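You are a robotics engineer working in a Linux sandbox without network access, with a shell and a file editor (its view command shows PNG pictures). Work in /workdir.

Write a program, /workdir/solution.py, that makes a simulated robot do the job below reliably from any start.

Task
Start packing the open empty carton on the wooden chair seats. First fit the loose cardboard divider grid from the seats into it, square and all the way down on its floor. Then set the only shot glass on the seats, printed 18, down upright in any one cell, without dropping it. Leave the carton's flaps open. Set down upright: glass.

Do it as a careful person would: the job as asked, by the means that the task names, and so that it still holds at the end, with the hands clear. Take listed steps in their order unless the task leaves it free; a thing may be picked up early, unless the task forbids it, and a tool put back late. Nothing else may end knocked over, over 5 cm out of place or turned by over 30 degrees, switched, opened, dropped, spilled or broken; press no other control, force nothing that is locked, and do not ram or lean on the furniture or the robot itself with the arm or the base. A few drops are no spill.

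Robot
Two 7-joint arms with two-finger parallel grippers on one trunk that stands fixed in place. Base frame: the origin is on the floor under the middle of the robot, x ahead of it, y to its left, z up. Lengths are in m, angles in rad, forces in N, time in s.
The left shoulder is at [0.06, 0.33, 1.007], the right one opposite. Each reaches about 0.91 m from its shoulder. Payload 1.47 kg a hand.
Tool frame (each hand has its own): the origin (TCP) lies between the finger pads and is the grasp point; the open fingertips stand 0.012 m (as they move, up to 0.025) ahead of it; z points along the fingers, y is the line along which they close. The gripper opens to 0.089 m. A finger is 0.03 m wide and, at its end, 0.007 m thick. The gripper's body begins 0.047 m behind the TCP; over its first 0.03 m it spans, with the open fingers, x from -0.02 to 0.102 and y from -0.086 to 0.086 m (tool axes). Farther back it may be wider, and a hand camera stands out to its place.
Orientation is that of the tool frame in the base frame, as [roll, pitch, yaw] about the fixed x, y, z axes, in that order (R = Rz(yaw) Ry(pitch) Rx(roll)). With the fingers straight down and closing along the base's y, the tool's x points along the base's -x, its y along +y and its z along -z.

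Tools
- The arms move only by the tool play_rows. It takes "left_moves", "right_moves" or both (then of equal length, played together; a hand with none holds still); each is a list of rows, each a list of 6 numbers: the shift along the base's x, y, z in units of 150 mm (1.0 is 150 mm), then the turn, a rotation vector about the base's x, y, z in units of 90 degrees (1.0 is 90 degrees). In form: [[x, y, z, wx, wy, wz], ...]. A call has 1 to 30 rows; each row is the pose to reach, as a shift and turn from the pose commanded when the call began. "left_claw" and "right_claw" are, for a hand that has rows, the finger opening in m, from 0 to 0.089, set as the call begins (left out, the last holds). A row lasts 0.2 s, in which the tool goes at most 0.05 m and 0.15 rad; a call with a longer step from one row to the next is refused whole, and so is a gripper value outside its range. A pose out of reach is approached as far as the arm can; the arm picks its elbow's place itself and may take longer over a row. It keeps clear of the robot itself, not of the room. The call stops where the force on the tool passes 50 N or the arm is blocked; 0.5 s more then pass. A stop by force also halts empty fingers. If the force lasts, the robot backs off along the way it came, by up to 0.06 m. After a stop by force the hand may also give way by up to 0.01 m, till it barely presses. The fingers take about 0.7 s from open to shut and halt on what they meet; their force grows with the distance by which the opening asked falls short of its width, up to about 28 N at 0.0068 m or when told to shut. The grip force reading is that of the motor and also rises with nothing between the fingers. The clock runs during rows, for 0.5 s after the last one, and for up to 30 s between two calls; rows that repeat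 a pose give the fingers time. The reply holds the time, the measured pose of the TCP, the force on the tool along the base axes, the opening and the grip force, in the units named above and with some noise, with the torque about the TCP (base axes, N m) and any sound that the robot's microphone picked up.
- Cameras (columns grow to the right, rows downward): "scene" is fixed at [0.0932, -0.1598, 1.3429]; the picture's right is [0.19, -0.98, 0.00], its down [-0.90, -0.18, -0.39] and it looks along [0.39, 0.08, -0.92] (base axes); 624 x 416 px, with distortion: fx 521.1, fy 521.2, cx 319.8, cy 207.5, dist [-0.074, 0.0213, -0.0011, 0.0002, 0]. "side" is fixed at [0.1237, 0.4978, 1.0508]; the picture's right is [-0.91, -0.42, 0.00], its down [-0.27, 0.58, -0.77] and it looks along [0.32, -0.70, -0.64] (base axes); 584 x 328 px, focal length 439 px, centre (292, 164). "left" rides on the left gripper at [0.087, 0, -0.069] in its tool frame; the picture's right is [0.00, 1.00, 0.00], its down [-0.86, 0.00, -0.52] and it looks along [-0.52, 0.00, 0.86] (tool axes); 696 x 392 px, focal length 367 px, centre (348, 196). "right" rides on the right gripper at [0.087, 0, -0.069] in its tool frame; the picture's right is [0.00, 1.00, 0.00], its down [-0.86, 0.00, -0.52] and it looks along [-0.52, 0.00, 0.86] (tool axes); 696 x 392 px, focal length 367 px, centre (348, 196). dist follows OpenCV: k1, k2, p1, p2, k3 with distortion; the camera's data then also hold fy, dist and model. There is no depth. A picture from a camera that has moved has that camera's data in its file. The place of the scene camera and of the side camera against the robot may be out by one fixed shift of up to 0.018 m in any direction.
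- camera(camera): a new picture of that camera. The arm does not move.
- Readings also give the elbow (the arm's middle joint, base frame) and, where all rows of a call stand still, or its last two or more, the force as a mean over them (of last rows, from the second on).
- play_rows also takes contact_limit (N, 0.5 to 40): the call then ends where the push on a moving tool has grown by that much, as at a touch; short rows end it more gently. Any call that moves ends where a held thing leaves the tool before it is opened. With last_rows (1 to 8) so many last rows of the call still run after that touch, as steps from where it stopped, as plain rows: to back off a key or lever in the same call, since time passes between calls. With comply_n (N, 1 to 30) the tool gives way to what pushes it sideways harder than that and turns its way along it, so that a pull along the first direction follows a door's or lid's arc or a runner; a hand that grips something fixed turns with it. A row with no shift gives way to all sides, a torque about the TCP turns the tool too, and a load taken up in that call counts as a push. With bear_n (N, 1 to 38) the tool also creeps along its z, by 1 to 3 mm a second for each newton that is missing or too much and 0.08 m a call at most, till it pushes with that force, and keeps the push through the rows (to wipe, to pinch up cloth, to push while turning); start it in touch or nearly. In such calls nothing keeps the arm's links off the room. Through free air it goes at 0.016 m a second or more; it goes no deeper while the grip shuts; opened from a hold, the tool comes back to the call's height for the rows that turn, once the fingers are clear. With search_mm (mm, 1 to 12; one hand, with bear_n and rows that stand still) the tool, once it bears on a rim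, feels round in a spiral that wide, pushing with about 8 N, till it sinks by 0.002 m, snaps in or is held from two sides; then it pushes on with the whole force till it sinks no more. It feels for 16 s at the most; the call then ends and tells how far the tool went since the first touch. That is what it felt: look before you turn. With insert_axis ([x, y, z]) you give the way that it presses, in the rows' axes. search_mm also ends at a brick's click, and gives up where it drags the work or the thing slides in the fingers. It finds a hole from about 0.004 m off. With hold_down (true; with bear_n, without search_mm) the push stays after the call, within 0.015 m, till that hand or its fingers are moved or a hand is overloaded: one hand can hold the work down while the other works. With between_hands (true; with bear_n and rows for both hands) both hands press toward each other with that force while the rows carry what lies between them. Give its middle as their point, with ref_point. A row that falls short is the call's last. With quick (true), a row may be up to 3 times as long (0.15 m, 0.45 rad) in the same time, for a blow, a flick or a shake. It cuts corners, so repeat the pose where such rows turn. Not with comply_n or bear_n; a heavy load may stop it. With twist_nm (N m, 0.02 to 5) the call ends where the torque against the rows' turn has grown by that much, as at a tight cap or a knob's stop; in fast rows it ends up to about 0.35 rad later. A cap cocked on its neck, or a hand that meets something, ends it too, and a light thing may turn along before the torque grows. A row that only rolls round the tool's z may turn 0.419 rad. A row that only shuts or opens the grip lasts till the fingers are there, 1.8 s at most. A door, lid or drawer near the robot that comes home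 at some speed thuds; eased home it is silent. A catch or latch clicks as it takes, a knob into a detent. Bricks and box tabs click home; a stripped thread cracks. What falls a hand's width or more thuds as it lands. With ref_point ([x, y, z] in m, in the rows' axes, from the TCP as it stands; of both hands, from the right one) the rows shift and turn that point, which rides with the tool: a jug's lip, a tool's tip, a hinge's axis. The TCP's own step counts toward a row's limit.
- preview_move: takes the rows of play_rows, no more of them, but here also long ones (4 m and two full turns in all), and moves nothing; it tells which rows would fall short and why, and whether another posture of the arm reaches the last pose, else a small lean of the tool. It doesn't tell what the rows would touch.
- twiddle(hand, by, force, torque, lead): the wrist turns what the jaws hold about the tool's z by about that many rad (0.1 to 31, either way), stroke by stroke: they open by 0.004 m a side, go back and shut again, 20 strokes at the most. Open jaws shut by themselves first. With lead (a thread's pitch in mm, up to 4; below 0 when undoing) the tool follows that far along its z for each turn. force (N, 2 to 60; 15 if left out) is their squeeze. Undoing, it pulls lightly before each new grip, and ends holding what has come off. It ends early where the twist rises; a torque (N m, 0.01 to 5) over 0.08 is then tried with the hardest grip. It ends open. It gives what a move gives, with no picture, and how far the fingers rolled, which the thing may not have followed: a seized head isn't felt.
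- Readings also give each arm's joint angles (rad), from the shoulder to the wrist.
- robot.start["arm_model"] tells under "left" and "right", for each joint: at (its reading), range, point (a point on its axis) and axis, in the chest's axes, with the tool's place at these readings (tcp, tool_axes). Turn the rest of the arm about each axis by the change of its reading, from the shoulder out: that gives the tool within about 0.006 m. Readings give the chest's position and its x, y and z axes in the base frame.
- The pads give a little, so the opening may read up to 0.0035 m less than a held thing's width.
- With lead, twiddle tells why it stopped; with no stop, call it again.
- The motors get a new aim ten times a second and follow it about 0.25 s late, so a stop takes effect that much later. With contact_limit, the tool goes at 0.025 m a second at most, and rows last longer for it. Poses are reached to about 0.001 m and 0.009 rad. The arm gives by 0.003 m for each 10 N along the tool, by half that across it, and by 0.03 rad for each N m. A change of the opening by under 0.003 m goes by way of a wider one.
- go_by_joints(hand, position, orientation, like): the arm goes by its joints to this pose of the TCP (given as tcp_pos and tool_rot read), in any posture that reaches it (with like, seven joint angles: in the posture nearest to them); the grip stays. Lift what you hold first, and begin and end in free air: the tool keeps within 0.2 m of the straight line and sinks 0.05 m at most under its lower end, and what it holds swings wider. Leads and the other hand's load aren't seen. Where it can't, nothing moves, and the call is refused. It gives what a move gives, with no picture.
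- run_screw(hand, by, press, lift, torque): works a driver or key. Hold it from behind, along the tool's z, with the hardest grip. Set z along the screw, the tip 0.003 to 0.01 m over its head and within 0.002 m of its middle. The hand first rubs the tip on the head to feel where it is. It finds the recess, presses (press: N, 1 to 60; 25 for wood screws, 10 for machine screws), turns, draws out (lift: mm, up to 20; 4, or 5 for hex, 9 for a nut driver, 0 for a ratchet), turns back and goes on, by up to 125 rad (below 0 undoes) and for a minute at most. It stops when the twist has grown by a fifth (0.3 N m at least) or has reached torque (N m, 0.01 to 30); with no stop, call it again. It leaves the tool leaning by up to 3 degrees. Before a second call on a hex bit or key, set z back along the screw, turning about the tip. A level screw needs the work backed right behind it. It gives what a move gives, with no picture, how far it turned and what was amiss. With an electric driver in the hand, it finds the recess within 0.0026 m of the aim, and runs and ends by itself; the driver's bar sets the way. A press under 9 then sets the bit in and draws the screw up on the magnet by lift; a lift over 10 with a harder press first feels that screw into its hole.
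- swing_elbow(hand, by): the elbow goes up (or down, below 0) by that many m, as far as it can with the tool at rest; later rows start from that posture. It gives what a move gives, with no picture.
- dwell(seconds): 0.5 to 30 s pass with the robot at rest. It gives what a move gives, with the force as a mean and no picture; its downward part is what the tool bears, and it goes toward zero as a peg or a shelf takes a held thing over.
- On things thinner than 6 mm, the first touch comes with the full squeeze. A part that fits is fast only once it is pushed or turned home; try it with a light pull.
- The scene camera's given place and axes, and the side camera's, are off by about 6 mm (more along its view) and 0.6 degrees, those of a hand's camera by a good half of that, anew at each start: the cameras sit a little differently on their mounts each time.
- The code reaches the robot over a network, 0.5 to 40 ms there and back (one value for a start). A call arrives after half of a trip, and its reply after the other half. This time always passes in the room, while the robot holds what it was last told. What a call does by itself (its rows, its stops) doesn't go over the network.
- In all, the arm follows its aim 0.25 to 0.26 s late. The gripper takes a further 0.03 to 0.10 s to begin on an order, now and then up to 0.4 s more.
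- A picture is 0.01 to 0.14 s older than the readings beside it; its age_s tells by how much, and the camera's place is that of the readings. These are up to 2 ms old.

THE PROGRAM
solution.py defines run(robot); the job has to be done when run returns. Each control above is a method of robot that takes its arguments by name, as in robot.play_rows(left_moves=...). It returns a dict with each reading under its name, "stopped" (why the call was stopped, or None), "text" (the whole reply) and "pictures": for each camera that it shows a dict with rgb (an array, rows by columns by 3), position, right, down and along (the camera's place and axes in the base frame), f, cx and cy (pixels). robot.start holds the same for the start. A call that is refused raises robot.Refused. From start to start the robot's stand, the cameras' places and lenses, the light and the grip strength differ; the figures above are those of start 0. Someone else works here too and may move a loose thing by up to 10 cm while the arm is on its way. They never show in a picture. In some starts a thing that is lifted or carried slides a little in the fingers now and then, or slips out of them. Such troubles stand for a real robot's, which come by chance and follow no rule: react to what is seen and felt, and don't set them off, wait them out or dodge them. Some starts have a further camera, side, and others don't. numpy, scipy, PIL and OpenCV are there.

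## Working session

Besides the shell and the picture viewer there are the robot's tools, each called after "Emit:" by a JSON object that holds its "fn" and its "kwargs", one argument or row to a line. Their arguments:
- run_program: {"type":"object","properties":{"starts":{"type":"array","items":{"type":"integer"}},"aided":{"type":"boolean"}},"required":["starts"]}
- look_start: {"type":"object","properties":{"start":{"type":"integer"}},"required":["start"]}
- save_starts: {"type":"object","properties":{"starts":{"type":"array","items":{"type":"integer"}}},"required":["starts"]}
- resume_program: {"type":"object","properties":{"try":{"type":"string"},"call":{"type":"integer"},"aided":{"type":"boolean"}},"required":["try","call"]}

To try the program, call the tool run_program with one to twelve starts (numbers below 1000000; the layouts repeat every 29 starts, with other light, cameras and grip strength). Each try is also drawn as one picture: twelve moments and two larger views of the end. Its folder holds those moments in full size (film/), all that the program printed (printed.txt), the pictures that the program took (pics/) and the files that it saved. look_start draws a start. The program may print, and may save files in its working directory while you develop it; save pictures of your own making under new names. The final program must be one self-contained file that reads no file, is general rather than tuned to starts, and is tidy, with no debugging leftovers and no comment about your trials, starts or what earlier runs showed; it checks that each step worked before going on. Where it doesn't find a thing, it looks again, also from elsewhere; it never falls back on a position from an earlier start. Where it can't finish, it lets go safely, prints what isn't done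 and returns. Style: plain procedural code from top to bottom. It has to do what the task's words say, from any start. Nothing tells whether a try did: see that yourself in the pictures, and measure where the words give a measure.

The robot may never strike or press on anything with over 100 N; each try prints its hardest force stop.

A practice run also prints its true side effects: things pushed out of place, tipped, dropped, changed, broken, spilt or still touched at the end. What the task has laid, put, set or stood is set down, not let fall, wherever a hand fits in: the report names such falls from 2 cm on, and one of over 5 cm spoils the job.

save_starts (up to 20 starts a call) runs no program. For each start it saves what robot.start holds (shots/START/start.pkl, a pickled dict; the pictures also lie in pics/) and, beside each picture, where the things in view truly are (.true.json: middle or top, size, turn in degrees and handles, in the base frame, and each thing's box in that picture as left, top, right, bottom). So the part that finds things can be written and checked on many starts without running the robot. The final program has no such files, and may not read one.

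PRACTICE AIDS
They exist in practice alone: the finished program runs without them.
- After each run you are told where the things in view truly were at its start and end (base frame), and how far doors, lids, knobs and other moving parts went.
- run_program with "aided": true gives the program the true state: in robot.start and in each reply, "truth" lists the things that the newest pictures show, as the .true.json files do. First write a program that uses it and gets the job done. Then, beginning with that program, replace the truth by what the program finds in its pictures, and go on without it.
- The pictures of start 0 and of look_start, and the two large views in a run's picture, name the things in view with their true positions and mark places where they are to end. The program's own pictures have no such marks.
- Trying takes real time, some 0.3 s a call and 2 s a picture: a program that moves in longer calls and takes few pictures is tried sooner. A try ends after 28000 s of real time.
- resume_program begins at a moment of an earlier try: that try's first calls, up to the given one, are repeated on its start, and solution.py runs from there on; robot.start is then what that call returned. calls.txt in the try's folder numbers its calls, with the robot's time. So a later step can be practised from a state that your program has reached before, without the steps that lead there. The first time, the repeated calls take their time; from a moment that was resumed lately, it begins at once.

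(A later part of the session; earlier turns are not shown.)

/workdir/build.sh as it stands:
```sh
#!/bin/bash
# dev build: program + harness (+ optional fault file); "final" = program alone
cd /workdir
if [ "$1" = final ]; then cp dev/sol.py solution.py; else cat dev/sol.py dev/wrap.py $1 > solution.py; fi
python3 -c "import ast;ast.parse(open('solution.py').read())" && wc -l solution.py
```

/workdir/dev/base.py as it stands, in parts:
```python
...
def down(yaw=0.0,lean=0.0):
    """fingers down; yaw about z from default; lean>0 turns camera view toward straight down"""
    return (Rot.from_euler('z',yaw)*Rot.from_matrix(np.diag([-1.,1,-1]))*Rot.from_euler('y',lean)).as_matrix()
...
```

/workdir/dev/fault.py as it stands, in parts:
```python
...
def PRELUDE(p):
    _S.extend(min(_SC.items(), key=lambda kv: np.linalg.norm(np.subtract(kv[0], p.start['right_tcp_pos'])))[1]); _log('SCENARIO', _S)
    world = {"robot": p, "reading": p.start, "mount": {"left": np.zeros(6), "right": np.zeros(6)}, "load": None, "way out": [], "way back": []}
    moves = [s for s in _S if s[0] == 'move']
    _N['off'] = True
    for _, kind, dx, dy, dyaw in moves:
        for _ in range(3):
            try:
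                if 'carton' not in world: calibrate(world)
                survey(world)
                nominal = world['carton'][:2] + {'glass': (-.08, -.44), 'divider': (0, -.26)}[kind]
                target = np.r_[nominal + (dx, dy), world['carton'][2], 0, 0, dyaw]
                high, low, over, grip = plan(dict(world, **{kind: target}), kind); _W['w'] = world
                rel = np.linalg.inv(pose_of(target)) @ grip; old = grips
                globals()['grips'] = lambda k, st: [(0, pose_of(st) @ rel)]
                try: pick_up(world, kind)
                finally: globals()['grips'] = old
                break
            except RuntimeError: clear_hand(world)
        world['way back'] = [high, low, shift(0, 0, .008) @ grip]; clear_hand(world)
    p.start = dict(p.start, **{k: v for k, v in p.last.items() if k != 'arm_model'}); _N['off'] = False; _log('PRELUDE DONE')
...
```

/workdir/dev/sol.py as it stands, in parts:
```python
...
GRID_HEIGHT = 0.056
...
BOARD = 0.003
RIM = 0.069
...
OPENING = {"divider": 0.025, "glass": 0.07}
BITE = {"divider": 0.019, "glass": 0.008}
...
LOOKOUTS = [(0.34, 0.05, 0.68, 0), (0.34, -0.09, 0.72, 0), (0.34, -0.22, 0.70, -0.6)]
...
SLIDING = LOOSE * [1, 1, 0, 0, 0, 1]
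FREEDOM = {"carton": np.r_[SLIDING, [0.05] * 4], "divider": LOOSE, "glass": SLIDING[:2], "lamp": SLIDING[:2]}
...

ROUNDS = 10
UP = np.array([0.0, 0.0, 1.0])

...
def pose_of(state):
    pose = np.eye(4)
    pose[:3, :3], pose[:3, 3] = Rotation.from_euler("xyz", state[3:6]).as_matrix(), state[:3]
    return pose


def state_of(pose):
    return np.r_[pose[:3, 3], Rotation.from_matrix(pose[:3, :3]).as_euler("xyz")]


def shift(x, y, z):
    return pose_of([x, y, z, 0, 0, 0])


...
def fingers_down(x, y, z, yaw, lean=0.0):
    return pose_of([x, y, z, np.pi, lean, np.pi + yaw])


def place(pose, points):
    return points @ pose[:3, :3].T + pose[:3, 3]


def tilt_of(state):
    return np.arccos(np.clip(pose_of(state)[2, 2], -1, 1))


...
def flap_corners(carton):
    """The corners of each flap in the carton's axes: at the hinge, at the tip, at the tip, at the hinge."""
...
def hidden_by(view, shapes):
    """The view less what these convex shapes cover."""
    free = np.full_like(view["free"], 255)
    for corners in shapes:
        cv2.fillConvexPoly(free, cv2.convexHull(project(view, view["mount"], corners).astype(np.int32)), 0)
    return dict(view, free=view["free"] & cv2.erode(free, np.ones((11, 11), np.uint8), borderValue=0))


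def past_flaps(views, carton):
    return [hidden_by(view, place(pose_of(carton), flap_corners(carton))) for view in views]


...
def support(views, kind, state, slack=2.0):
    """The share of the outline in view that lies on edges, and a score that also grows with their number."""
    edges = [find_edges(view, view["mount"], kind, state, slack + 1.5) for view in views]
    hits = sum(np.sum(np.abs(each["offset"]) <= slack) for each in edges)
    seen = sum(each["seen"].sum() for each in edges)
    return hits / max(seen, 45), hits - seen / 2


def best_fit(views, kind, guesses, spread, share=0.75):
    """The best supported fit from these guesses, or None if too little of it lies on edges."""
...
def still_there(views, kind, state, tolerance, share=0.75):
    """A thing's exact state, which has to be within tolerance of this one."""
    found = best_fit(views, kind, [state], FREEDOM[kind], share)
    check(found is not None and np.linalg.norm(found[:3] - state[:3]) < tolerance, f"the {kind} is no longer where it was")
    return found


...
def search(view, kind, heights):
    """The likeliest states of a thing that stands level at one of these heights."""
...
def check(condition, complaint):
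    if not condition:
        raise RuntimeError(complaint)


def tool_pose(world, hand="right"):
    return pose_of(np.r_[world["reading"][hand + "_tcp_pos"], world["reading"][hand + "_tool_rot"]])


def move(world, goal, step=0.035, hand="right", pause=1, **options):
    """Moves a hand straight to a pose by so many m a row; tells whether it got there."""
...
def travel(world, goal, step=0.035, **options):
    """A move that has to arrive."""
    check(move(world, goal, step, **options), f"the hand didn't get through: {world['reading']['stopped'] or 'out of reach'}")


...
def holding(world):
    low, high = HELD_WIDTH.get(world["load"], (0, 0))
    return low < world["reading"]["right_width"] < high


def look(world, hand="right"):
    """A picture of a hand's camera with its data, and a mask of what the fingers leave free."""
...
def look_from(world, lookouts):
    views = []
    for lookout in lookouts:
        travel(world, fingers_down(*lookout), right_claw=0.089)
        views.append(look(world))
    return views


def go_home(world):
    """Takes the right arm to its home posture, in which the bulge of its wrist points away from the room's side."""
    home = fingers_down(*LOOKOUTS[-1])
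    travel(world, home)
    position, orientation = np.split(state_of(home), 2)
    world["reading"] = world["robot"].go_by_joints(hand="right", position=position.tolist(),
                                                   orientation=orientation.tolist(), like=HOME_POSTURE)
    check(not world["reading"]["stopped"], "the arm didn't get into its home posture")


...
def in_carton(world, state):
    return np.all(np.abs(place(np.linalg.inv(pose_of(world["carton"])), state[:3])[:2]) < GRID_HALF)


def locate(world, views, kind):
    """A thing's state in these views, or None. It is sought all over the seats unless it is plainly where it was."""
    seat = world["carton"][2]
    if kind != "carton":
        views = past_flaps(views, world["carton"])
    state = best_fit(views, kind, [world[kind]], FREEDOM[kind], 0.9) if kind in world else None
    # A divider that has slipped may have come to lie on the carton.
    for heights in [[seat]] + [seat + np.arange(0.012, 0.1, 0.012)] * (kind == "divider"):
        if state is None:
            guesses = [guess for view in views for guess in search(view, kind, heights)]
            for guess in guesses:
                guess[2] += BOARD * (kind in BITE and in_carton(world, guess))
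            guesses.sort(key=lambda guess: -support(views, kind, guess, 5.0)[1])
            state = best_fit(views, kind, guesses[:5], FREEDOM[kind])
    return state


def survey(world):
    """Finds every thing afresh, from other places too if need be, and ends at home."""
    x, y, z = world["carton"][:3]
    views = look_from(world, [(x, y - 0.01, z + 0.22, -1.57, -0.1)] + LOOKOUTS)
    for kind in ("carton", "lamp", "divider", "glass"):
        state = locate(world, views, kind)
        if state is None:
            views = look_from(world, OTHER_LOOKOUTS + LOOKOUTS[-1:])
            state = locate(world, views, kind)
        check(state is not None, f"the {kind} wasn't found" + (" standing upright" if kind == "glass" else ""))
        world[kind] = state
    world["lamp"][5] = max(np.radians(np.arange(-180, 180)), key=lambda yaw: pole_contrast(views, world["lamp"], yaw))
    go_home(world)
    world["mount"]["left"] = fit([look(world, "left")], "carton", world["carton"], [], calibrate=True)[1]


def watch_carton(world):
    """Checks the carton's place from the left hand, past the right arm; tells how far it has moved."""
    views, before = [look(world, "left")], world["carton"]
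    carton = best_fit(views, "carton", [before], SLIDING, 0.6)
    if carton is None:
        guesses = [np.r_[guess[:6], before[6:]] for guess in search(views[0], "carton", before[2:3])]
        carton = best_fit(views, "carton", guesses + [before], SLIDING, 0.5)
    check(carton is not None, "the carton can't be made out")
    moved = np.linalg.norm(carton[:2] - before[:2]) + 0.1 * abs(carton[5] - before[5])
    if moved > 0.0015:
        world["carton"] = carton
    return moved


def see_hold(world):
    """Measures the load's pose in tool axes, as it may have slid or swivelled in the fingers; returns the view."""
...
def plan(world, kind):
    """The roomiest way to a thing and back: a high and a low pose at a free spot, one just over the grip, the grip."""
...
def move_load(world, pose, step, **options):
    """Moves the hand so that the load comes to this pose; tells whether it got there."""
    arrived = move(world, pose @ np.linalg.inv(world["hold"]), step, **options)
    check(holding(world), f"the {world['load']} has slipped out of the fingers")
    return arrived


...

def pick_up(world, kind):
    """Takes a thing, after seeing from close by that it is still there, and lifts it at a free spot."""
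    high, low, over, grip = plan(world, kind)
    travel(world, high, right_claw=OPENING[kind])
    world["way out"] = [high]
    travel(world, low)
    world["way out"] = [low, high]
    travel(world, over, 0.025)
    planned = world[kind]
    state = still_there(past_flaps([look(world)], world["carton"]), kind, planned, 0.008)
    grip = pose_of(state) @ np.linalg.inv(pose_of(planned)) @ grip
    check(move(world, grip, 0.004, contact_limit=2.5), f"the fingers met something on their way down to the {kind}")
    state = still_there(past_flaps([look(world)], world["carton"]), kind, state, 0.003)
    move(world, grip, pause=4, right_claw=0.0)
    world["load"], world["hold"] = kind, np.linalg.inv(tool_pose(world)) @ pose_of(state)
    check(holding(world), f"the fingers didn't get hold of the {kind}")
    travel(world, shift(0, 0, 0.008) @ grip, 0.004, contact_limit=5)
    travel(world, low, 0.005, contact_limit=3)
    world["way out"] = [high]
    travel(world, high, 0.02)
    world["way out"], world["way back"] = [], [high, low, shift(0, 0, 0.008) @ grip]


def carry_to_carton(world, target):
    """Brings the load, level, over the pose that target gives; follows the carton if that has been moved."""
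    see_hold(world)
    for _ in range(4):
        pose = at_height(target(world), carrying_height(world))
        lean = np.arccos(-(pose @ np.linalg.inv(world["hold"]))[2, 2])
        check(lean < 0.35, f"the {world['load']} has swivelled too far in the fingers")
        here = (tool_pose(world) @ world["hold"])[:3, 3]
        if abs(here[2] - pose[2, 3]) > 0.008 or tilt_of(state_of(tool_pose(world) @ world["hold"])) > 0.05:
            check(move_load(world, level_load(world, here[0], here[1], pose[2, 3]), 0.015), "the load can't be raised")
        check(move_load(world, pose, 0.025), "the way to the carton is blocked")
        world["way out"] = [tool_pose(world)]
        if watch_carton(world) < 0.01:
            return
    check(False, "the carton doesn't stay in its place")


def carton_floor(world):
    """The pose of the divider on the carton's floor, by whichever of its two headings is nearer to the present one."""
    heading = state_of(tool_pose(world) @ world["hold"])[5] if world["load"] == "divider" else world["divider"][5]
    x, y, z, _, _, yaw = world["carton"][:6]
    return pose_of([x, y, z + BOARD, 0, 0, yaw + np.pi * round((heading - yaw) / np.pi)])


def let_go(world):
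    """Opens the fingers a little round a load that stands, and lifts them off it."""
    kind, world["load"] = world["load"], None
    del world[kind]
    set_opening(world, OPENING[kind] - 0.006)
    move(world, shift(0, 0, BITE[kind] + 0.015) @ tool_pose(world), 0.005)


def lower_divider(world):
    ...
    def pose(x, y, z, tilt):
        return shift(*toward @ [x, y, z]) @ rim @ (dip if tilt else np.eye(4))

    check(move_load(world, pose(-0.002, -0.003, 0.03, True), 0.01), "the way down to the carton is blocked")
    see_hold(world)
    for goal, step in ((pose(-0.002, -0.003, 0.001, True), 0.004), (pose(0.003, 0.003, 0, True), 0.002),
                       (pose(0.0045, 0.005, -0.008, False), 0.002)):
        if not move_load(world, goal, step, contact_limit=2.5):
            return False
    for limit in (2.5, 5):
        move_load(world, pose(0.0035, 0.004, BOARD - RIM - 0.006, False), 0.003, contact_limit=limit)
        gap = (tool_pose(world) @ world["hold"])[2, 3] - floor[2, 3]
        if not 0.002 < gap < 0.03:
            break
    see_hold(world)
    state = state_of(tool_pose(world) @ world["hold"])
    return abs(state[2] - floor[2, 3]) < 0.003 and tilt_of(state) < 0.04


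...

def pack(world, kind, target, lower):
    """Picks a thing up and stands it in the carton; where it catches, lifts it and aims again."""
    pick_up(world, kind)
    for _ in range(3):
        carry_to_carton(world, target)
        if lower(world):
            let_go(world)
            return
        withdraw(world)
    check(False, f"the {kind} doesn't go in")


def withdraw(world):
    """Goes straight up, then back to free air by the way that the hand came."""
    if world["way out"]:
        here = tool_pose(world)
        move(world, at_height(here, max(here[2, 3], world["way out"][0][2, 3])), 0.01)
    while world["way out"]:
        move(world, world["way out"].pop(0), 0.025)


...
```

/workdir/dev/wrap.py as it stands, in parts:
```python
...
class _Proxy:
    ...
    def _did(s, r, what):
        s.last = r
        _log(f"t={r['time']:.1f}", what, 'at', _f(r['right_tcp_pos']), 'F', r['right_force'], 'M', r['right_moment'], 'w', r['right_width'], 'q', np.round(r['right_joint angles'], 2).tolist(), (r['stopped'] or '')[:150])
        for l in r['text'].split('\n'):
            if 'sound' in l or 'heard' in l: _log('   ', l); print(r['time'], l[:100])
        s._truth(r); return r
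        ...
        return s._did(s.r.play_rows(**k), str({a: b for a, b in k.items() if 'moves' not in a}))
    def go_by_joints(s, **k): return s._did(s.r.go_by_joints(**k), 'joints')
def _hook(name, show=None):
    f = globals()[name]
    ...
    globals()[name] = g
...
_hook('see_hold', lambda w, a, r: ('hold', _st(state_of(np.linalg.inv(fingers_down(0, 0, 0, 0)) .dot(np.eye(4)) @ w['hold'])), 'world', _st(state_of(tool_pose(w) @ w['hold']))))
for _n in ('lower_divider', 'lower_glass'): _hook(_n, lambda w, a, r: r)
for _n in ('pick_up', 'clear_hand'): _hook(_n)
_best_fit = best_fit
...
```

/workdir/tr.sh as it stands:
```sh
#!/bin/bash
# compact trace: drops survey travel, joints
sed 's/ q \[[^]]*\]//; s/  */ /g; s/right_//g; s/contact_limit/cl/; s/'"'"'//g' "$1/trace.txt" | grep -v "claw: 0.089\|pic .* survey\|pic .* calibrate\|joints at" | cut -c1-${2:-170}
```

```bash
cd /workdir; python3 - <<'E'
s=open('dev/sol.py').read()
def rep(a,b,n=1):
    global s
    assert s.count(a)==n,(a,s.count(a))
    s=s.replace(a,b)
rep('''def past_flaps(views, carton):
    return [hidden_by(view, place(pose_of(carton), flap_corners(carton))) for view in views]
''','''def past_flaps(views, carton, height):
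    """The views less what the carton's flaps may cover of a thing that stands at this height."""
    flaps = place(pose_of(carton), flap_corners(carton))
    return [hidden_by(view, flaps[flaps[:, 1, 2] > height + GRID_HEIGHT]) for view in views]
''')
a=s.index('def locate('); b=s.index('def survey(')
s=s[:a]+'''def locate(world, views, kind):
    """A thing's state in these views, or None. It is sought all over the seats unless it is plainly where it was."""
    carton, before = world["carton"], [world[kind]] if kind in world else []

    def clear_views(height):
        return views if kind == "carton" else past_flaps(views, carton, height)

    state = best_fit(clear_views(before[0][2]), kind, before, FREEDOM[kind], 0.9) if before else None
    levels = [carton[2:3]]
    if kind == "divider":
        # If it has slipped, it may have come to lie on the carton.
        levels.append(carton[2] + np.arange(0.012, 0.1, 0.012))
    for heights in levels:
        if state is not None:
            break
        clear = clear_views(heights[-1])
        guesses = [guess for view in clear for guess in search(view, kind, heights)]
        for guess in guesses:
            if kind in BITE and in_carton(world, guess):
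                guess[2] += BOARD
        guesses.sort(key=lambda guess: -support(clear, kind, guess, 5.0)[1])
        state = best_fit(clear, kind, guesses[:5] + before, FREEDOM[kind])
    return state


'''+s[b:]
rep('''    carton = best_fit(views, "carton", [before], SLIDING, 0.6)
''','''    carton = best_fit(views, "carton", [before], SLIDING, 0.65)
''')
rep('''        carton = best_fit(views, "carton", guesses + [before], SLIDING, 0.5)
    check(carton is not None, "the carton can't be made out")
    moved = np.linalg.norm(carton[:2] - before[:2]) + 0.1 * abs(carton[5] - before[5])
''','''        carton = best_fit(views, "carton", guesses + [before], SLIDING, 0.65)
    check(carton is not None, "the carton can't be made out")
    moved = np.linalg.norm(carton[:2] - before[:2]) + 0.1 * abs(carton[5] - before[5])
    check(moved < 0.2, "the carton can't be made out")
''')
rep('''    for lookout in lookouts:
        travel(world, fingers_down(*lookout), right_claw=0.089)
''','''    for lookout in lookouts:
        if not move(world, fingers_down(*lookout), right_claw=0.089):
            go_home(world)
            travel(world, fingers_down(*lookout))
''')
rep('''    home = fingers_down(*LOOKOUTS[-1])
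    travel(world, home)
''','''    home = fingers_down(*LOOKOUTS[-1])
    move(world, home)
''')
a=s.index('def pick_up('); b=s.index('def carry_to_carton(')
s=s[:a]+'''def take_hold(world, kind):
    """Grips a thing, after seeing from close by that it is still there."""
    high, low, over, grip = plan(world, kind)
    travel(world, high, right_claw=OPENING[kind])
    world["way out"] = [high]
    travel(world, low)
    world["way out"] = [low, high]
    travel(world, over, 0.025)
    planned = world[kind]
    state = still_there(past_flaps([look(world)], world["carton"], planned[2]), kind, planned, 0.008)
    grip = pose_of(state) @ np.linalg.inv(pose_of(planned)) @ grip
    check(move(world, grip, 0.004, contact_limit=2.5), f"the fingers met something on their way down to the {kind}")
    state = still_there(past_flaps([look(world)], world["carton"], planned[2]), kind, state, 0.003)
    move(world, grip, pause=4, right_claw=0.0)
    world["load"], world["hold"] = kind, np.linalg.inv(tool_pose(world)) @ pose_of(state)
    check(holding(world), f"the fingers didn't get hold of the {kind}")


def lift_from_seat(world):
    """Takes the load out by the way that the hand came in."""
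    lifted, (low, high) = shift(0, 0, 0.008) @ tool_pose(world), world["way out"]
    travel(world, lifted, 0.004, contact_limit=5)
    travel(world, low, 0.005, contact_limit=3)
    world["way out"] = [high]
    travel(world, high, 0.02)
    world["way out"], world["way back"] = [], [high, low, lifted]


def lift_from_carton(world):
    """Lifts the load out of the carton, unless its weight tells that the carton comes along."""
    travel(world, shift(0, 0, 0.012) @ tool_pose(world), 0.004, contact_limit=5)
    world["reading"] = world["robot"].dwell(seconds=2)
    if world["load"] == "divider" and world["reading"]["right_force"][2] < -DIVIDER_WEIGHT_LIMIT:
        world["way back"] = []
        raise RuntimeError("the divider is wedged in the carton")
    withdraw(world)


'''+s[b:]
rep('''    for limit in (2.5, 5):
        move_load(world, pose(0.0035, 0.004, BOARD - RIM - 0.006, False), 0.003, contact_limit=limit)
        gap = (tool_pose(world) @ world["hold"])[2, 3] - floor[2, 3]
        if not 0.002 < gap < 0.03:
            break
    see_hold(world)
    state = state_of(tool_pose(world) @ world["hold"])
    return abs(state[2] - floor[2, 3]) < 0.003 and tilt_of(state) < 0.04
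''','''    return press_divider(world, pose(0.0035, 0.004, BOARD - RIM, False))


def press_divider(world, floor):
    """Pushes the divider down to this pose on the carton's floor; tells whether it got there."""
    for limit in (2.5, 5):
        move_load(world, shift(0, 0, -0.006) @ floor, 0.003, contact_limit=limit)
        gap = (tool_pose(world) @ world["hold"])[2, 3] - floor[2, 3]
        if not 0.002 < gap < 0.03:
            break
    see_hold(world)
    state = state_of(tool_pose(world) @ world["hold"])
    return abs(state[2] - floor[2, 3]) < 0.003 and tilt_of(state) < 0.04


def square_divider(world):
    """Frees a divider that sits askew in the carton by turning it square; tells whether it then went down.

    A steep tilt is left as it is, because it means that one side lies on the rim.
    """
    floor = carton_floor(world)
    within = state_of(np.linalg.inv(floor) @ tool_pose(world) @ world["hold"])
    within[3:] = np.where(np.abs(within[3:]) < 0.2, 0, within[3:])
    move_load(world, floor @ pose_of(within), 0.002, contact_limit=8)
    return not within[3:].any() and np.abs(within[:2]).max() < 0.006 and press_divider(world, floor)
''')
a=s.index('def pack('); b=s.index('def withdraw(')
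s=s[:a]+'''def pack(world, kind, target, lower):
    """Picks a thing up and stands it in the carton; where it catches, lifts it and aims again."""
    take_hold(world, kind)
    if not in_carton(world, world[kind]):
        lift_from_seat(world)
    elif square_divider(world):
        return let_go(world)
    else:
        lift_from_carton(world)
    for _ in range(3):
        carry_to_carton(world, target)
        if lower(world):
            return let_go(world)
        lift_from_carton(world)
    raise RuntimeError(f"the {kind} doesn't go in")


'''+s[b:]
rep('ROUNDS = 10\n','DIVIDER_WEIGHT_LIMIT = 0.6\nROUNDS = 10\n')
open('dev/sol.py','w').write(s)
w=open('dev/wrap.py').read()
w=w.replace("('pick_up', 'clear_hand'): _hook(_n)","('take_hold', 'clear_hand', 'lift_from_carton'): _hook(_n)").replace("('lower_divider', 'lower_glass')","('lower_divider', 'lower_glass', 'square_divider')")
w=w.replace("    def go_by_joints","    def dwell(s, **k): return s._did(s.r.dwell(**k), 'dwell')\n    def go_by_joints")
open('dev/wrap.py','w').write(w)
m=open('dev/mkfault.py').read()
m=m.replace("try: pick_up(world, kind)","try: take_hold(world, kind); lift_from_seat(world)")
open('dev/mkfault.py','w').write(m)
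E
python3 dev/mkfault.py "{30:[('dropat','divider',4,.45)],33:[('dropat','divider',4,.85)],36:[('dropat','divider',4,.7)],37:[('drop','divider',5)]}"; ./build.sh dev/fault.py; grep -n "dropat" runs/013_start3[03]/solution.py | cut -c1-600 | grep _SC
```

```text
1003 solution.py
runs/013_start30/solution.py:913:_SC = {(0.3893, -0.2508, 0.7155): [('move', 'glass', 0.085, -0.048, 0)], (0.4017, -0.3682, 0.7138): [('move', 'glass', 0.05, -0.08, 0)], (0.3644, -0.3317, 0.7193): [('move', 'divider', 0.085, -0.036, 0)], (0.3699, -0.2778, 0.6769): [('dropat', 'divider', 4, 0.45)], (0.459, -0.4112, 0.6293): [('dropat', 'divider', 4, 0.85)], (0.466, -0.288, 0.6532): [('slide', 'glass', 3, [0.004, 0, -0.003, 0, 0.08, 0]), ('slide', 'divider', 4, [0.005, 0, 0.003, 0, 0.1, 0])]}
runs/013_start33/solution.py:913:_SC = {(0.3893, -0.2508, 0.7155): [('move', 'glass', 0.085, -0.048, 0)], (0.4017, -0.3682, 0.7138): [('move', 'glass', 0.05, -0.08, 0)], (0.3644, -0.3317, 0.7193): [('move', 'divider', 0.085, -0.036, 0)], (0.3699, -0.2778, 0.6769): [('dropat', 'divider', 4, 0.45)], (0.459, -0.4112, 0.6293): [('dropat', 'divider', 4, 0.85)], (0.466, -0.288, 0.6532): [('slide', 'glass', 3, [0.004, 0, -0.003, 0, 0.08, 0]), ('slide', 'divider', 4, [0.005, 0, 0.003, 0, 0.1, 0])]}
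```

Emit:
{"fn": "run_program", "kwargs": {
  "starts": [30,33,36,37],
  "aided": true
}}

```text
start 30: the program ran to its end; ended at 427 s after 203 calls; force stops 0; side effects: carton a wide was changed; picture: runs/015_start30/film.png
truly, at the start (base frame, m): divider middle [0.5, -0.24, 0.41], turned 180.0 degrees; carton A top [0.5, 0.02, 0.385], turned 180.0 degrees; glass middle [0.42, -0.42, 0.413], turned 180.0 degrees; carton a far dust flap middle [0.618, 0.02, 0.468], turned to 112.0 degrees (shut 0.0, open 125.0); left wooden chair middle [0.628, 0.084, 0.495], turned 178.0 degrees; carton a wide flap middle [0.5, -0.111, 0.469], turned to 160.4 degrees (shut 0.0, open 170.0); ring light head middle [0.602, -0.435, 0.813], turned to 0.0 degrees (shut -55.0, open 8.0); carton a narrow flap middle [0.5, 0.134, 0.463], turned to 160.0 degrees (shut 0.0, open 170.0); smallest bag pack middle [0.683, 0.225, 0.438]; short bag pack middle [0.67, 0.22, 0.422], turned -94.0 degrees; medium bag pack middle [0.66, 0.217, 0.406], turned -88.0 degrees; carton a near dust flap middle [0.382, 0.02, 0.468], turned to 112.0 degrees (shut 0.0, open 125.0); long bag pack middle [0.656, 0.215, 0.39], turned -92.0 degrees; ring light middle [0.628, -0.409, 0.556], turned 180.0 degrees; carton middle [0.5, 0.02, 0.416], turned 180.0 degrees; ring light power button middle [0.584, -0.422, 0.406], slid to -0.0 (shut 0.0, open 0.002)
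truly, at the end (base frame, m): divider middle [0.503, 0.025, 0.413], turned 180.0 degrees; carton A top [0.504, 0.025, 0.385], turned -180.0 degrees; glass middle [0.477, 0.026, 0.416], turned 180.0 degrees; carton a wide flap middle [0.504, -0.108, 0.461], turned to 170.0 degrees (shut 0.0, open 170.0); carton a near dust flap middle [0.386, 0.025, 0.468], turned to 112.0 degrees (shut 0.0, open 125.0); glass middle [0.595, 0.55, 0.781], turned -85.0 degrees; ring light head middle [0.602, -0.435, 0.813], turned to 0.0 degrees (shut -55.0, open 8.0); carton middle [0.504, 0.025, 0.416], turned -180.0 degrees; right wooden chair middle [0.61, -0.339, 0.495], turned 178.0 degrees; ring light power button middle [0.584, -0.422, 0.406], slid to -0.0 (shut 0.0, open 0.002); ring light middle [0.628, -0.409, 0.556], turned 180.0 degrees; carton a far dust flap middle [0.623, 0.025, 0.468], turned to 112.0 degrees (shut 0.0, open 125.0)
truly, parts that move: carton a far dust flap turns from 0 (shut) to 125 (open) degrees: 112 at the start, 112 to 112 on the way, 112 at the end; carton a wide flap turns from 0 (shut) to 170 (open) degrees: 160.4 at the start, 160.4 to 170 on the way, 170 at the end; ring light head turns from -55 (shut) to 8 (open) degrees: 0 at the start, 0 to 0 on the way, 0 at the end; carton a narrow flap turns from 0 (shut) to 170 (open) degrees: 160 at the start, 160 to 160.1 on the way, 160.1 at the end; carton a near dust flap turns from 0 (shut) to 125 (open) degrees: 112 at the start, 112 to 112 on the way, 112 at the end; ring light power button slides from 0 (shut) to 2 (open) mm: -0 at the start, -0 to -0 on the way, -0 at the end; second cabinet door turns from 0 (shut) to 92 (open) degrees: 89.8 at the start, 89.8 to 89.8 on the way, 89.8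 at the end; bottom cabinet door turns from 0 (shut) to 92 (open) degrees: -0 at the start, -0 to -0 on the way, -0 at the end
Trouble: the divider has slipped out of the fingers.
Trouble: the divider is no longer where it was.
Trouble: the divider is no longer where it was.
Trouble: the divider is no longer where it was.
Trouble: the divider is no longer where it was.
Done: the divider is on the carton's floor and the glass stands in a cell.

start 33: the program ran to its end; ended at 351 s after 166 calls; force stops 0; side effects: none; picture: runs/015_start33/film.png
truly, at the start (base frame, m): divider middle [0.5, -0.24, 0.41], turned 180.0 degrees; carton A top [0.5, 0.02, 0.385], turned 180.0 degrees; glass middle [0.42, -0.42, 0.413], turned 180.0 degrees; ring light head middle [0.602, -0.435, 0.813], turned to 0.0 degrees (shut -55.0, open 8.0); ring light middle [0.628, -0.409, 0.556], turned 180.0 degrees; ring light power button middle [0.584, -0.422, 0.406], slid to -0.0 (shut 0.0, open 0.002); carton a near dust flap middle [0.382, 0.02, 0.468], turned to 112.0 degrees (shut 0.0, open 125.0); carton a wide flap middle [0.5, -0.111, 0.469], turned to 160.4 degrees (shut 0.0, open 170.0); right wooden chair middle [0.61, -0.339, 0.495], turned 178.0 degrees; carton a narrow flap middle [0.5, 0.134, 0.463], turned to 160.0 degrees (shut 0.0, open 170.0); carton a far dust flap middle [0.618, 0.02, 0.468], turned to 112.0 degrees (shut 0.0, open 125.0); carton middle [0.5, 0.02, 0.416], turned 180.0 degrees; small flat carton middle [0.491, -0.722, 0.71], turned 178.0 degrees; small flat carton middle [0.492, -0.721, 0.719], turned 179.0 degrees; small flat carton middle [0.493, -0.723, 0.715], turned 179.0 degrees; small flat carton middle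 [0.493, -0.723, 0.724], turned 178.0 degrees
truly, at the end (base frame, m): divider middle [0.505, 0.024, 0.413], turned 179.0 degrees; carton A top [0.505, 0.024, 0.385], turned 179.0 degrees; glass middle [0.479, 0.024, 0.416], turned 180.0 degrees; carton a wide flap middle [0.504, -0.107, 0.465], turned to 164.7 degrees (shut 0.0, open 170.0); carton a near dust flap middle [0.387, 0.026, 0.468], turned to 112.2 degrees (shut 0.0, open 125.0); glass middle [0.595, 0.55, 0.781], turned -85.0 degrees; ring light head middle [0.602, -0.435, 0.813], turned to 0.1 degrees (shut -55.0, open 8.0); carton middle [0.505, 0.024, 0.416], turned 179.0 degrees; right wooden chair middle [0.61, -0.339, 0.495], turned 178.0 degrees; ring light power button middle [0.584, -0.422, 0.406], slid to -0.0 (shut 0.0, open 0.002); ring light middle [0.628, -0.409, 0.556], turned 180.0 degrees; carton a far dust flap middle [0.624, 0.023, 0.468], turned to 112.2 degrees (shut 0.0, open 125.0)
truly, parts that move: ring light head turns from -55 (shut) to 8 (open) degrees: 0 at the start, 0 to 0.1 on the way, 0.1 at the end; ring light power button slides from 0 (shut) to 2 (open) mm: -0 at the start, -0 to -0 on the way, -0 at the end; carton a near dust flap turns from 0 (shut) to 125 (open) degrees: 112 at the start, 112 to 112.2 on the way, 112.2 at the end; carton a wide flap turns from 0 (shut) to 170 (open) degrees: 160.4 at the start, 160.4 to 164.7 on the way, 164.7 at the end; carton a narrow flap turns from 0 (shut) to 170 (open) degrees: 160 at the start, 160 to 160.7 on the way, 160.7 at the end; carton a far dust flap turns from 0 (shut) to 125 (open) degrees: 112 at the start, 112 to 112.2 on the way, 112.2 at the end; second cabinet door turns from 0 (shut) to 92 (open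) degrees: 89.8 at the start, 89.8 to 89.8 on the way, 89.8 at the end; bottom cabinet door turns from 0 (shut) to 92 (open) degrees: -0 at the start, -0 to -0 on the way, -0 at the end
Trouble: the divider has slipped out of the fingers.
Trouble: the hand didn't get through: out of reach.
Trouble: the hand didn't get through: out of reach.
Done: the divider is on the carton's floor and the glass stands in a cell.

start 36: the program ran to its end; ended at 540 s after 150 calls; force stops 0; side effects: none; picture: runs/015_start36/film.png
truly, at the start (base frame, m): divider middle [0.5, -0.24, 0.41], turned -180.0 degrees; carton A top [0.5, 0.02, 0.385], turned -180.0 degrees; glass middle [0.42, -0.42, 0.413], turned -180.0 degrees; ring light head middle [0.602, -0.435, 0.813], turned to 0.0 degrees (shut -55.0, open 8.0); ring light middle [0.628, -0.408, 0.556], turned 180.0 degrees; carton a narrow flap middle [0.5, 0.134, 0.463], turned to 160.0 degrees (shut 0.0, open 170.0); carton a far dust flap middle [0.618, 0.02, 0.468], turned to 112.0 degrees (shut 0.0, open 125.0); ring light power button middle [0.584, -0.422, 0.406], slid to -0.0 (shut 0.0, open 0.002); right wooden chair middle [0.61, -0.339, 0.495], turned 178.0 degrees; left wooden chair middle [0.628, 0.084, 0.495], turned 178.0 degrees; carton a wide flap middle [0.5, -0.111, 0.469], turned to 160.4 degrees (shut 0.0, open 170.0); carton a near dust flap middle [0.382, 0.02, 0.468], turned to 112.0 degrees (shut 0.0, open 125.0); carton middle [0.5, 0.02, 0.416], turned -180.0 degrees; smallest bag pack middle [0.683, 0.225, 0.438]; short bag pack middle [0.67, 0.22, 0.422], turned -94.0 degrees; medium bag pack middle [0.66, 0.217, 0.406], turned -88.0 degrees
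truly, at the end (base frame, m): divider middle [0.509, -0.034, 0.474], turned 178.0 degrees; carton A top [0.505, 0.02, 0.385], turned -178.0 degrees; glass middle [0.42, -0.42, 0.413], turned -180.0 degrees; carton a narrow flap middle [0.502, 0.135, 0.463], turned to 160.0 degrees (shut 0.0, open 170.0); carton a near dust flap middle [0.387, 0.017, 0.468], turned to 112.0 degrees (shut 0.0, open 125.0); carton middle [0.505, 0.02, 0.416], turned -178.0 degrees; glass middle [0.595, 0.55, 0.781], turned -85.0 degrees; medium bag pack middle [0.66, 0.217, 0.406], turned -88.0 degrees; short bag pack middle [0.67, 0.22, 0.422], turned -94.0 degrees; smallest bag pack middle [0.683, 0.225, 0.438]; long bag pack middle [0.656, 0.215, 0.39], turned -92.0 degrees; carton a far dust flap middle [0.624, 0.024, 0.468], turned to 112.0 degrees (shut 0.0, open 125.0); left wooden chair middle [0.628, 0.084, 0.495], turned 178.0 degrees; carton a wide flap middle [0.51, -0.112, 0.464], turned to 166.8 degrees (shut 0.0, open 170.0)
truly, parts that move: ring light head turns from -55 (shut) to 8 (open) degrees: 0 at the start, 0 to 0 on the way, 0 at the end; carton a narrow flap turns from 0 (shut) to 170 (open) degrees: 160 at the start, 160 to 160 on the way, 160 at the end; carton a far dust flap turns from 0 (shut) to 125 (open) degrees: 112 at the start, 112 to 112 on the way, 112 at the end; ring light power button slides from 0 (shut) to 2 (open) mm: -0 at the start, -0 to -0 on the way, -0 at the end; carton a wide flap turns from 0 (shut) to 170 (open) degrees: 160.4 at the start, 160.4 to 166.8 on the way, 166.8 at the end; carton a near dust flap turns from 0 (shut) to 125 (open) degrees: 112 at the start, 112 to 112 on the way, 112 at the end; second cabinet door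 turns from 0 (shut) to 92 (open) degrees: 89.8 at the start, 89.8 to 89.8 on the way, 89.8 at the end
Trouble: the divider has slipped out of the fingers.
Trouble: the hand didn't get through: out of reach.
Trouble: the hand didn't get through: out of reach.
Trouble: the hand didn't get through: out of reach.
Trouble: the hand didn't get through: out of reach.
Trouble: the hand didn't get through: out of reach.
Trouble: the hand didn't get through: out of reach.
Trouble: the hand didn't get through: out of reach.
Trouble: the hand didn't get through: out of reach.
Trouble: it found no way there; nothing moved.
Not done: the divider and the glass are not in the carton.

start 37: the program ran to its end; ended at 261 s after 129 calls; force stops 0; side effects: none; picture: runs/015_start37/film.png
truly, at the start (base frame, m): divider middle [0.5, -0.19, 0.41], turned -180.0 degrees; carton A top [0.5, 0.07, 0.385], turned -180.0 degrees; glass middle [0.42, -0.37, 0.413], turned -180.0 degrees; carton a narrow flap middle [0.5, 0.184, 0.463], turned to 160.0 degrees (shut 0.0, open 170.0); carton a near dust flap middle [0.382, 0.07, 0.468], turned to 112.0 degrees (shut 0.0, open 125.0); carton a far dust flap middle [0.618, 0.07, 0.468], turned to 112.0 degrees (shut 0.0, open 125.0); carton a wide flap middle [0.5, -0.061, 0.469], turned to 160.4 degrees (shut 0.0, open 170.0); carton middle [0.5, 0.07, 0.416], turned -180.0 degrees; left wooden chair middle [0.628, 0.134, 0.495], turned 178.0 degrees; ring light head middle [0.602, -0.385, 0.813], turned to 0.0 degrees (shut -55.0, open 8.0); ring light power button middle [0.584, -0.372, 0.406], slid to -0.0 (shut 0.0, open 0.002); ring light middle [0.628, -0.358, 0.556], turned 180.0 degrees; right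 wooden chair middle [0.61, -0.289, 0.495], turned 178.0 degrees; smallest bag pack middle [0.683, 0.275, 0.438]; short bag pack middle [0.67, 0.27, 0.422], turned -94.0 degrees; medium bag pack middle [0.66, 0.267, 0.406], turned -88.0 degrees
truly, at the end (base frame, m): divider middle [0.505, 0.08, 0.413], turned 180.0 degrees; carton A top [0.505, 0.079, 0.385], turned 180.0 degrees; glass middle [0.477, 0.08, 0.416], turned -180.0 degrees; ring light head middle [0.602, -0.385, 0.813], turned to 0.0 degrees (shut -55.0, open 8.0); carton a wide flap middle [0.504, -0.053, 0.465], turned to 164.7 degrees (shut 0.0, open 170.0); carton a near dust flap middle [0.386, 0.079, 0.468], turned to 112.0 degrees (shut 0.0, open 125.0); glass middle [0.595, 0.6, 0.781], turned -85.0 degrees; ring light middle [0.628, -0.358, 0.556], turned 180.0 degrees; ring light power button middle [0.584, -0.372, 0.406], slid to -0.0 (shut 0.0, open 0.002); right wooden chair middle [0.61, -0.289, 0.495], turned 178.0 degrees; carton a narrow flap middle [0.505, 0.193, 0.463], turned to 161.1 degrees (shut 0.0, open 170.0)
truly, parts that move: carton a narrow flap turns from 0 (shut) to 170 (open) degrees: 160 at the start, 160 to 161.1 on the way, 161.1 at the end; carton a near dust flap turns from 0 (shut) to 125 (open) degrees: 112 at the start, 112 to 112 on the way, 112 at the end; carton a far dust flap turns from 0 (shut) to 125 (open) degrees: 112 at the start, 112 to 112 on the way, 112 at the end; carton a wide flap turns from 0 (shut) to 170 (open) degrees: 160.4 at the start, 160.4 to 164.7 on the way, 164.7 at the end; ring light head turns from -55 (shut) to 8 (open) degrees: 0 at the start, 0 to 0 on the way, 0 at the end; ring light power button slides from 0 (shut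) to 2 (open) mm: -0 at the start, -0 to -0 on the way, -0 at the end; second cabinet door turns from 0 (shut) to 92 (open) degrees: 89.8 at the start, 89.8 to 89.8 on the way, 89.8 at the end; bottom cabinet door turns from 0 (shut) to 92 (open) degrees: -0 at the start, -0 to -0 on the way, -0 at the end
Trouble: the divider has slipped out of the fingers.
Done: the divider is on the carton's floor and the glass stands in a cell.
```

```bash
cd /workdir; ./tr.sh runs/015_start30 150 | sed -n '/FAULT/,$p' | grep -v "fit lamp\|fit glass\|fit carton\|^t=.*{} at" | head -48; echo ======; sed 's/  */ /g; s/right_//g' runs/015_start36/trace.txt | sed -n '/FAULT/,$p' | grep -v "fit lamp\|fit glass\|fit carton\|pic .* survey\|claw': 0.089" | cut -c1-230 | head -30; echo =====;  ./tr.sh runs/015_start33 150 | grep -B12 -A8 "square_divider"; grep dwell runs/015*/trace.txt | cut -c1-120
```

```text
FAULT dropat
t=85.0 {claw: 0.0} at [501.3, -126.6, 572.8] F [-1.5, 0.0, 0.1] M [-0.01, 0.02, -0.02] w 0.0001 
 TRUTH divider ([0.501, -0.127, 0.493], -180.0, 10)
!! the divider has slipped out of the fingers
t=86.9 {claw: 0.025} at [501.3, -126.6, 572.8] F [-0.4, -0.7, 0.5] M [0.01, 0.04, 0.03] w 0.0247 
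>> clear_hand cpu 0.0 
 fit divider NO [507.4, -185.5, 379.1, 26.6, -83.0, -27.4] [0.29, -59.0]
 fit divider NO [462.1, 281.8, 371.1, -72.1, 18.4, -65.4] [0.7, 51.5]
 fit divider ok [501.5, -131.9, 464.9, -172.4, -0.3, 3.3] [1.0, 239.5]
>> survey cpu 46.6 {carton: [500.1, 20.0, 381.7, 0.0, 0.0, -0.5], lamp: [630.3, -466.7, 381.7, 0.0, 0.0, 0.0], divider: [501.5, -131.9, 464.9, -172.4,
>> plan cpu 1.3 [[501.5, -121.3, 576.0, 3141.3, 172.4, 1574.0], [501.5, -121.3, 526.0, 3141.3, 172.4, 1574.0]]
t=131.8 {claw: 0.025} at [500.2, -121.4, 575.9] F [-0.3, -0.3, 0.3] M [0.0, 0.03, 0.02] w 0.0244 
 pic 19 right take_hold
 fit divider ok [501.3, -131.5, 465.6, -172.4, 0.3, 4.2] [0.98, 69.0]
t=136.6 {cl: 2.5} at [500.5, -120.7, 526.9] F [0.7, -0.4, -0.6] M [0.0, 0.01, 0.0] w 0.0244 
 pic 20 right take_hold
 fit divider ok [501.1, -77.3, 456.0, -173.4, -0.2, 4.1] [0.99, 42.0]
!! the divider is no longer where it was
>> clear_hand cpu 0.0 
 fit divider ok [501.5, -132.0, 465.0, -173.6, -0.1, 3.4] [1.0, 237.5]
>> survey cpu 15.9 {carton: [500.6, 20.0, 381.7, 0.0, 0.0, -0.0], lamp: [630.4, -466.7, 381.7, 0.0, 0.0, 0.0], divider: [501.5, -132.0, 465.0, -173.6,
>> plan cpu 1.3 [[501.4, -121.3, 576.0, 3141.5, 173.6, 1574.2], [501.4, -121.3, 526.0, 3141.5, 173.6, 1574.2]]
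t=170.4 {claw: 0.025} at [501.7, -123.0, 577.6] F [-0.2, -0.3, 0.2] M [-0.03, -0.02, -0.02] w 0.025 
 pic 26 right take_hold
 fit divider ok [501.5, -131.7, 465.4, -171.8, -0.1, 4.3] [0.95, 65.0]
t=175.4 {cl: 2.5} at [500.9, -118.9, 526.3] F [0.0, -0.1, 0.1] M [0.0, 0.0, 0.01] w 0.025 
 pic 27 right take_hold
 fit divider ok [501.3, -77.5, 455.9, -174.6, -0.4, 4.5] [0.98, 39.0]
!! the divider is no longer where it was
>> clear_hand cpu 0.0 
 fit divider ok [501.3, -132.0, 465.0, -172.9, 0.7, 3.2] [1.0, 237.0]
>> survey cpu 16.9 {carton: [500.3, 20.1, 381.7, 0.0, 0.0, -0.3], lamp: [630.1, -466.6, 381.7, 0.0, 0.0, -17.5], divider: [501.3, -132.0, 465.0, -172.
>> plan cpu 1.7 [[501.3, -121.3, 576.0, -3140.9, 172.9, 1574.1], [501.3, -121.3, 526.0, -3140.9, 172.9, 1574.1]]
t=210.7 {claw: 0.025} at [500.5, -121.2, 576.9] F [-0.1, 0.3, 0.0] M [0.02, 0.06, -0.01] w 0.025 
 pic 33 right take_hold
 fit divider ok [501.6, -131.5, 465.5, -170.5, -0.2, 4.1] [0.97, 67.5]
t=215.7 {cl: 2.5} at [502.8, -120.4, 527.0] F [0.0, -0.3, -0.3] M [-0.02, 0.02, -0.02] w 0.025 
 pic 34 right take_hold
 fit divider ok [501.5, -77.4, 456.0, -173.3, -0.0, 4.2] [0.96, 39.0]
!! the divider is no longer where it was
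>> clear_hand cpu 0.0 
 fit divider ok [501.4, -132.1, 464.9, -173.7, 0.2, 3.3] [1.0, 236.0]
>> survey cpu 28.0 {carton: [500.0, 20.0, 381.7, 0.0, 0.0, -1.4], lamp: [630.1, -466.6, 381.7, 0.0, 0.0, -17.5], divider: [501.4, -132.1, 464.9, -173.
>> plan cpu 2.2 [[501.4, -121.3, 575.9, -3141.4, 173.7, 1574.1], [501.4, -121.3, 525.9, -3141.4, 173.7, 1574.1]]
t=262.7 {claw: 0.025} at [499.7, -122.0, 575.7] F [0.9, -0.5, -0.6] M [0.01, 0.01, -0.03] w 0.0243 
 pic 40 right take_hold
 fit divider ok [501.5, -131.5, 465.5, -172.3, 0.1, 4.2] [0.98, 69.0]
t=267.6 {cl: 2.5} at [502.4, -120.9, 526.3] F [1.4, 0.8, -0.3] M [-0.01, 0.01, -0.03] w 0.0243 
======
FAULT dropat
t=89.5 {'claw': 0.0} at [496.8, -53.4, 574.2] F [-1.0, 0.7, 0.4] M [0.01, 0.0, -0.02] w 0.0002 q [0.64, 0.97, -0.06, 1.89, 0.16, 0.28, -1.12] 
 TRUTH divider ([0.504, -0.033, 0.475], 177.0, 49)
 TRUTH carton ([0.502, 0.021, 0.416], -179.0, 0)
!! the divider has slipped out of the fingers
t=91.2 {'claw': 0.025} at [496.8, -53.4, 574.2] F [-0.2, 0.0, 0.8] M [-0.04, 0.02, 0.0] w 0.0246 q [0.64, 0.97, -0.06, 1.89, 0.16, 0.28, -1.12] 
 TRUTH divider ([0.509, -0.034, 0.474], 178.0, 48)
 TRUTH carton ([0.505, 0.02, 0.416], -178.0, 0)
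>> clear_hand cpu 0.0 
 fit divider NO [553.6, -189.8, 378.3, -75.2, -20.7, -30.5] [0.46, -9.5]
 fit divider ok [465.2, 282.1, 372.1, -79.2, -13.9, -84.9] [0.77, 73.0]
t=127.1 {} at [340.7, -219.0, 699.9] F [-0.6, -0.4, -0.1] M [0.01, 0.02, -0.01] w 0.0888 q [0.24, 0.23, 0.08, 2.82, -0.25, 0.09, -1.98] 
t=127.9 joints at [340.6, -220.1, 700.0] F [-0.8, 0.5, 0.3] M [-0.01, 0.01, 0.03] w 0.0888 q [0.23, 0.23, 0.08, 2.82, -0.25, 0.09, -1.99] 
>> survey cpu 27.1 {'carton': [505.5, 20.2, 381.8, 0.0, 0.0, 30.2], 'lamp': [630.9, -468.7, 381.8, 0.0, 0.0, 0.0], 'divider': [465.2, 282.1, 372.1, -79.2, -13.9, -84.9], 'glass': [420.0, -421.4, 381.8, 0.0, 0.0, 0.0]}
>> plan cpu 9.7 [[409.5, 381.7, 569.7, 3127.7, 79.2, 1484.8], [469.5, 341.7, 429.5, 3127.7, 79.2, 1484.8]]
t=140.9 {'claw': 0.025} at [386.2, 187.9, 610.8] F [-0.7, 0.3, 0.4] M [-0.03, -0.04, 0.0] w 0.0245 q [1.07, 1.09, -0.06, 1.44, 0.03, 0.65, -0.81] 
!! the hand didn't get through: out of reach
>> clear_hand cpu 0.0 
 fit divider NO [475.0, 286.0, 363.0, -150.1, -81.8, -80.5] [0.76, 74.0]
 fit divider ok [475.0, 286.0, 363.0, -150.1, -81.8, -80.5] [0.76, 74.0]
t=174.7 {} at [341.5, -219.4, 700.3] F [0.5, -0.1, -0.7] M [0.04, -0.02, 0.0] w 0.0889 q [0.2, 0.23, 0.11, 2.81, -0.25, 0.1, -1.98] 
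t=175.4 joints at [340.0, -220.4, 700.2] F [-0.2, 0.1, 0.4] M [-0.01, -0.02, -0.06] w 0.0889 q [0.2, 0.23, 0.11, 2.82, -0.25, 0.1, -1.98] 
>> survey cpu 23.7 {'carton': [505.3, 20.1, 381.8, 0.0, 0.0, 30.1], 'lamp': [630.0, -468.3, 381.8, 0.0, 0.0, 17.5], 'divider': [475.0, 286.0, 363.0, -150.1, -81.8, -80.5], 'glass': [419.6, -421.3, 381.8, 0.0, 0.0, 0.0]}
>> plan cpu 2.4 [[495.4, 331.2, 577.8, 3058.9, 149.5, 1478.0], [525.4, 291.2, 428.6, 3058.9, 149.5, 1478.0]]
t=183.2 {'claw': 0.025} at [464.2, 223.3, 603.1] F [1.1, 0.1, -0.5] M [0.0, 0.0, 0.0] w 0.0247 q [0.72, 1.65, 0.95, 0.58, -1.18, 1.27, -0.43] 
!! the hand didn't get through: out of reach
>> clear_hand cpu 0.0 
t=194.3 {} at [339.8, -220.0, 700.8] F [1.5, 0.2, 0.5] M [0.01, 0.02, -0.02] w 0.0885 q [-1.14, 0.84, 1.2, 2.69, -1.49, 0.77, -1.17] 
t=196.5 joints at [339.8, -219.7, 700.0] F [-0.2, -0.2, -0.1] M [0.02, -0.01, -0.05] w 0.0885 q [0.21, 0.23, 0.1, 2.82, -0.27, 0.1, -1.97] 
t=197.4 {} at [340.0, -220.2, 700.1] F [-0.1, -0.7, 0.1] M [0.01, 0.0, 0.03] w 0.0885 q [0.21, 0.23, 0.1, 2.82, -0.27, 0.1, -1.97] 
=====
 pic 37 right take_hold
 fit divider ok [502.7, -7.0, 440.2, -389.7, -178.8, 16.0] [0.84, 49.5]
t=238.9 {cl: 2.5} at [490.0, 16.9, 494.2] F [0.0, -0.1, 0.7] M [-0.01, -0.03, 0.0] w 0.0254 
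 pic 38 right take_hold
 fit divider ok [502.5, -7.0, 440.2, -390.4, -176.6, 13.7] [0.92, 50.0]
t=240.8 {claw: 0.0} at [492.5, 16.3, 496.7] F [1.0, 0.3, -0.3] M [0.03, 0.02, 0.01] w 0.0021 
 TRUTH divider ([0.498, 0.003, 0.467], -179.0, 25)
 TRUTH carton ([0.5, 0.02, 0.417], -180.0, 0)
>> take_hold cpu 18.3 
t=243.5 {cl: 8} at [503.8, 16.5, 499.7] F [-1.4, -0.6, 5.1] M [-0.05, -0.55, -0.1] w 0.0042 
 TRUTH divider ([0.507, 0.003, 0.47], -178.0, 24)
 TRUTH carton ([0.507, 0.02, 0.42], -178.0, 2)
>> square_divider cpu 0.0 False
t=244.8 {cl: 5} at [503.3, 16.3, 510.3] F [0.2, 0.4, 2.3] M [-0.02, -0.3, 0.04] w 0.0024 
 TRUTH divider ([0.504, 0.003, 0.48], -179.0, 23)
 TRUTH carton ([0.5, 0.019, 0.431], -180.0, 7)
t=247.3 dwell at [503.1, 16.7, 510.7] F [-1.3, 0.4, 1.9] M [-0.01, -0.27, -0.02] w 0.0024 
 TRUTH divider ([0.504, 0.003, 0.481], -179.0, 23)
 TRUTH carton ([0.5, 0.02, 0.43], -180.0, 7)
t=248.6 {} at [501.9, 14.8, 536.9] F [0.8, 0.4, 0.7] M [0.0, -0.01, 0.01] w 0.0019 
 TRUTH divider ([0.502, 0.001, 0.507], -180.0, 23)
runs/015_start33/trace.txt:t=247.3 dwell at [503.1, 16.7, 510.7] F [-1.3, 0.4, 1.9] M [-0.01, -0.27, -0.02] w 0.0024 q [
runs/015_start37/trace.txt:t=161.3 dwell at [501.3, 61.6, 506.4] F [0.4, -0.7, -0.5] M [0.02, 0.01, -0.02] w 0.002 q [0.
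```

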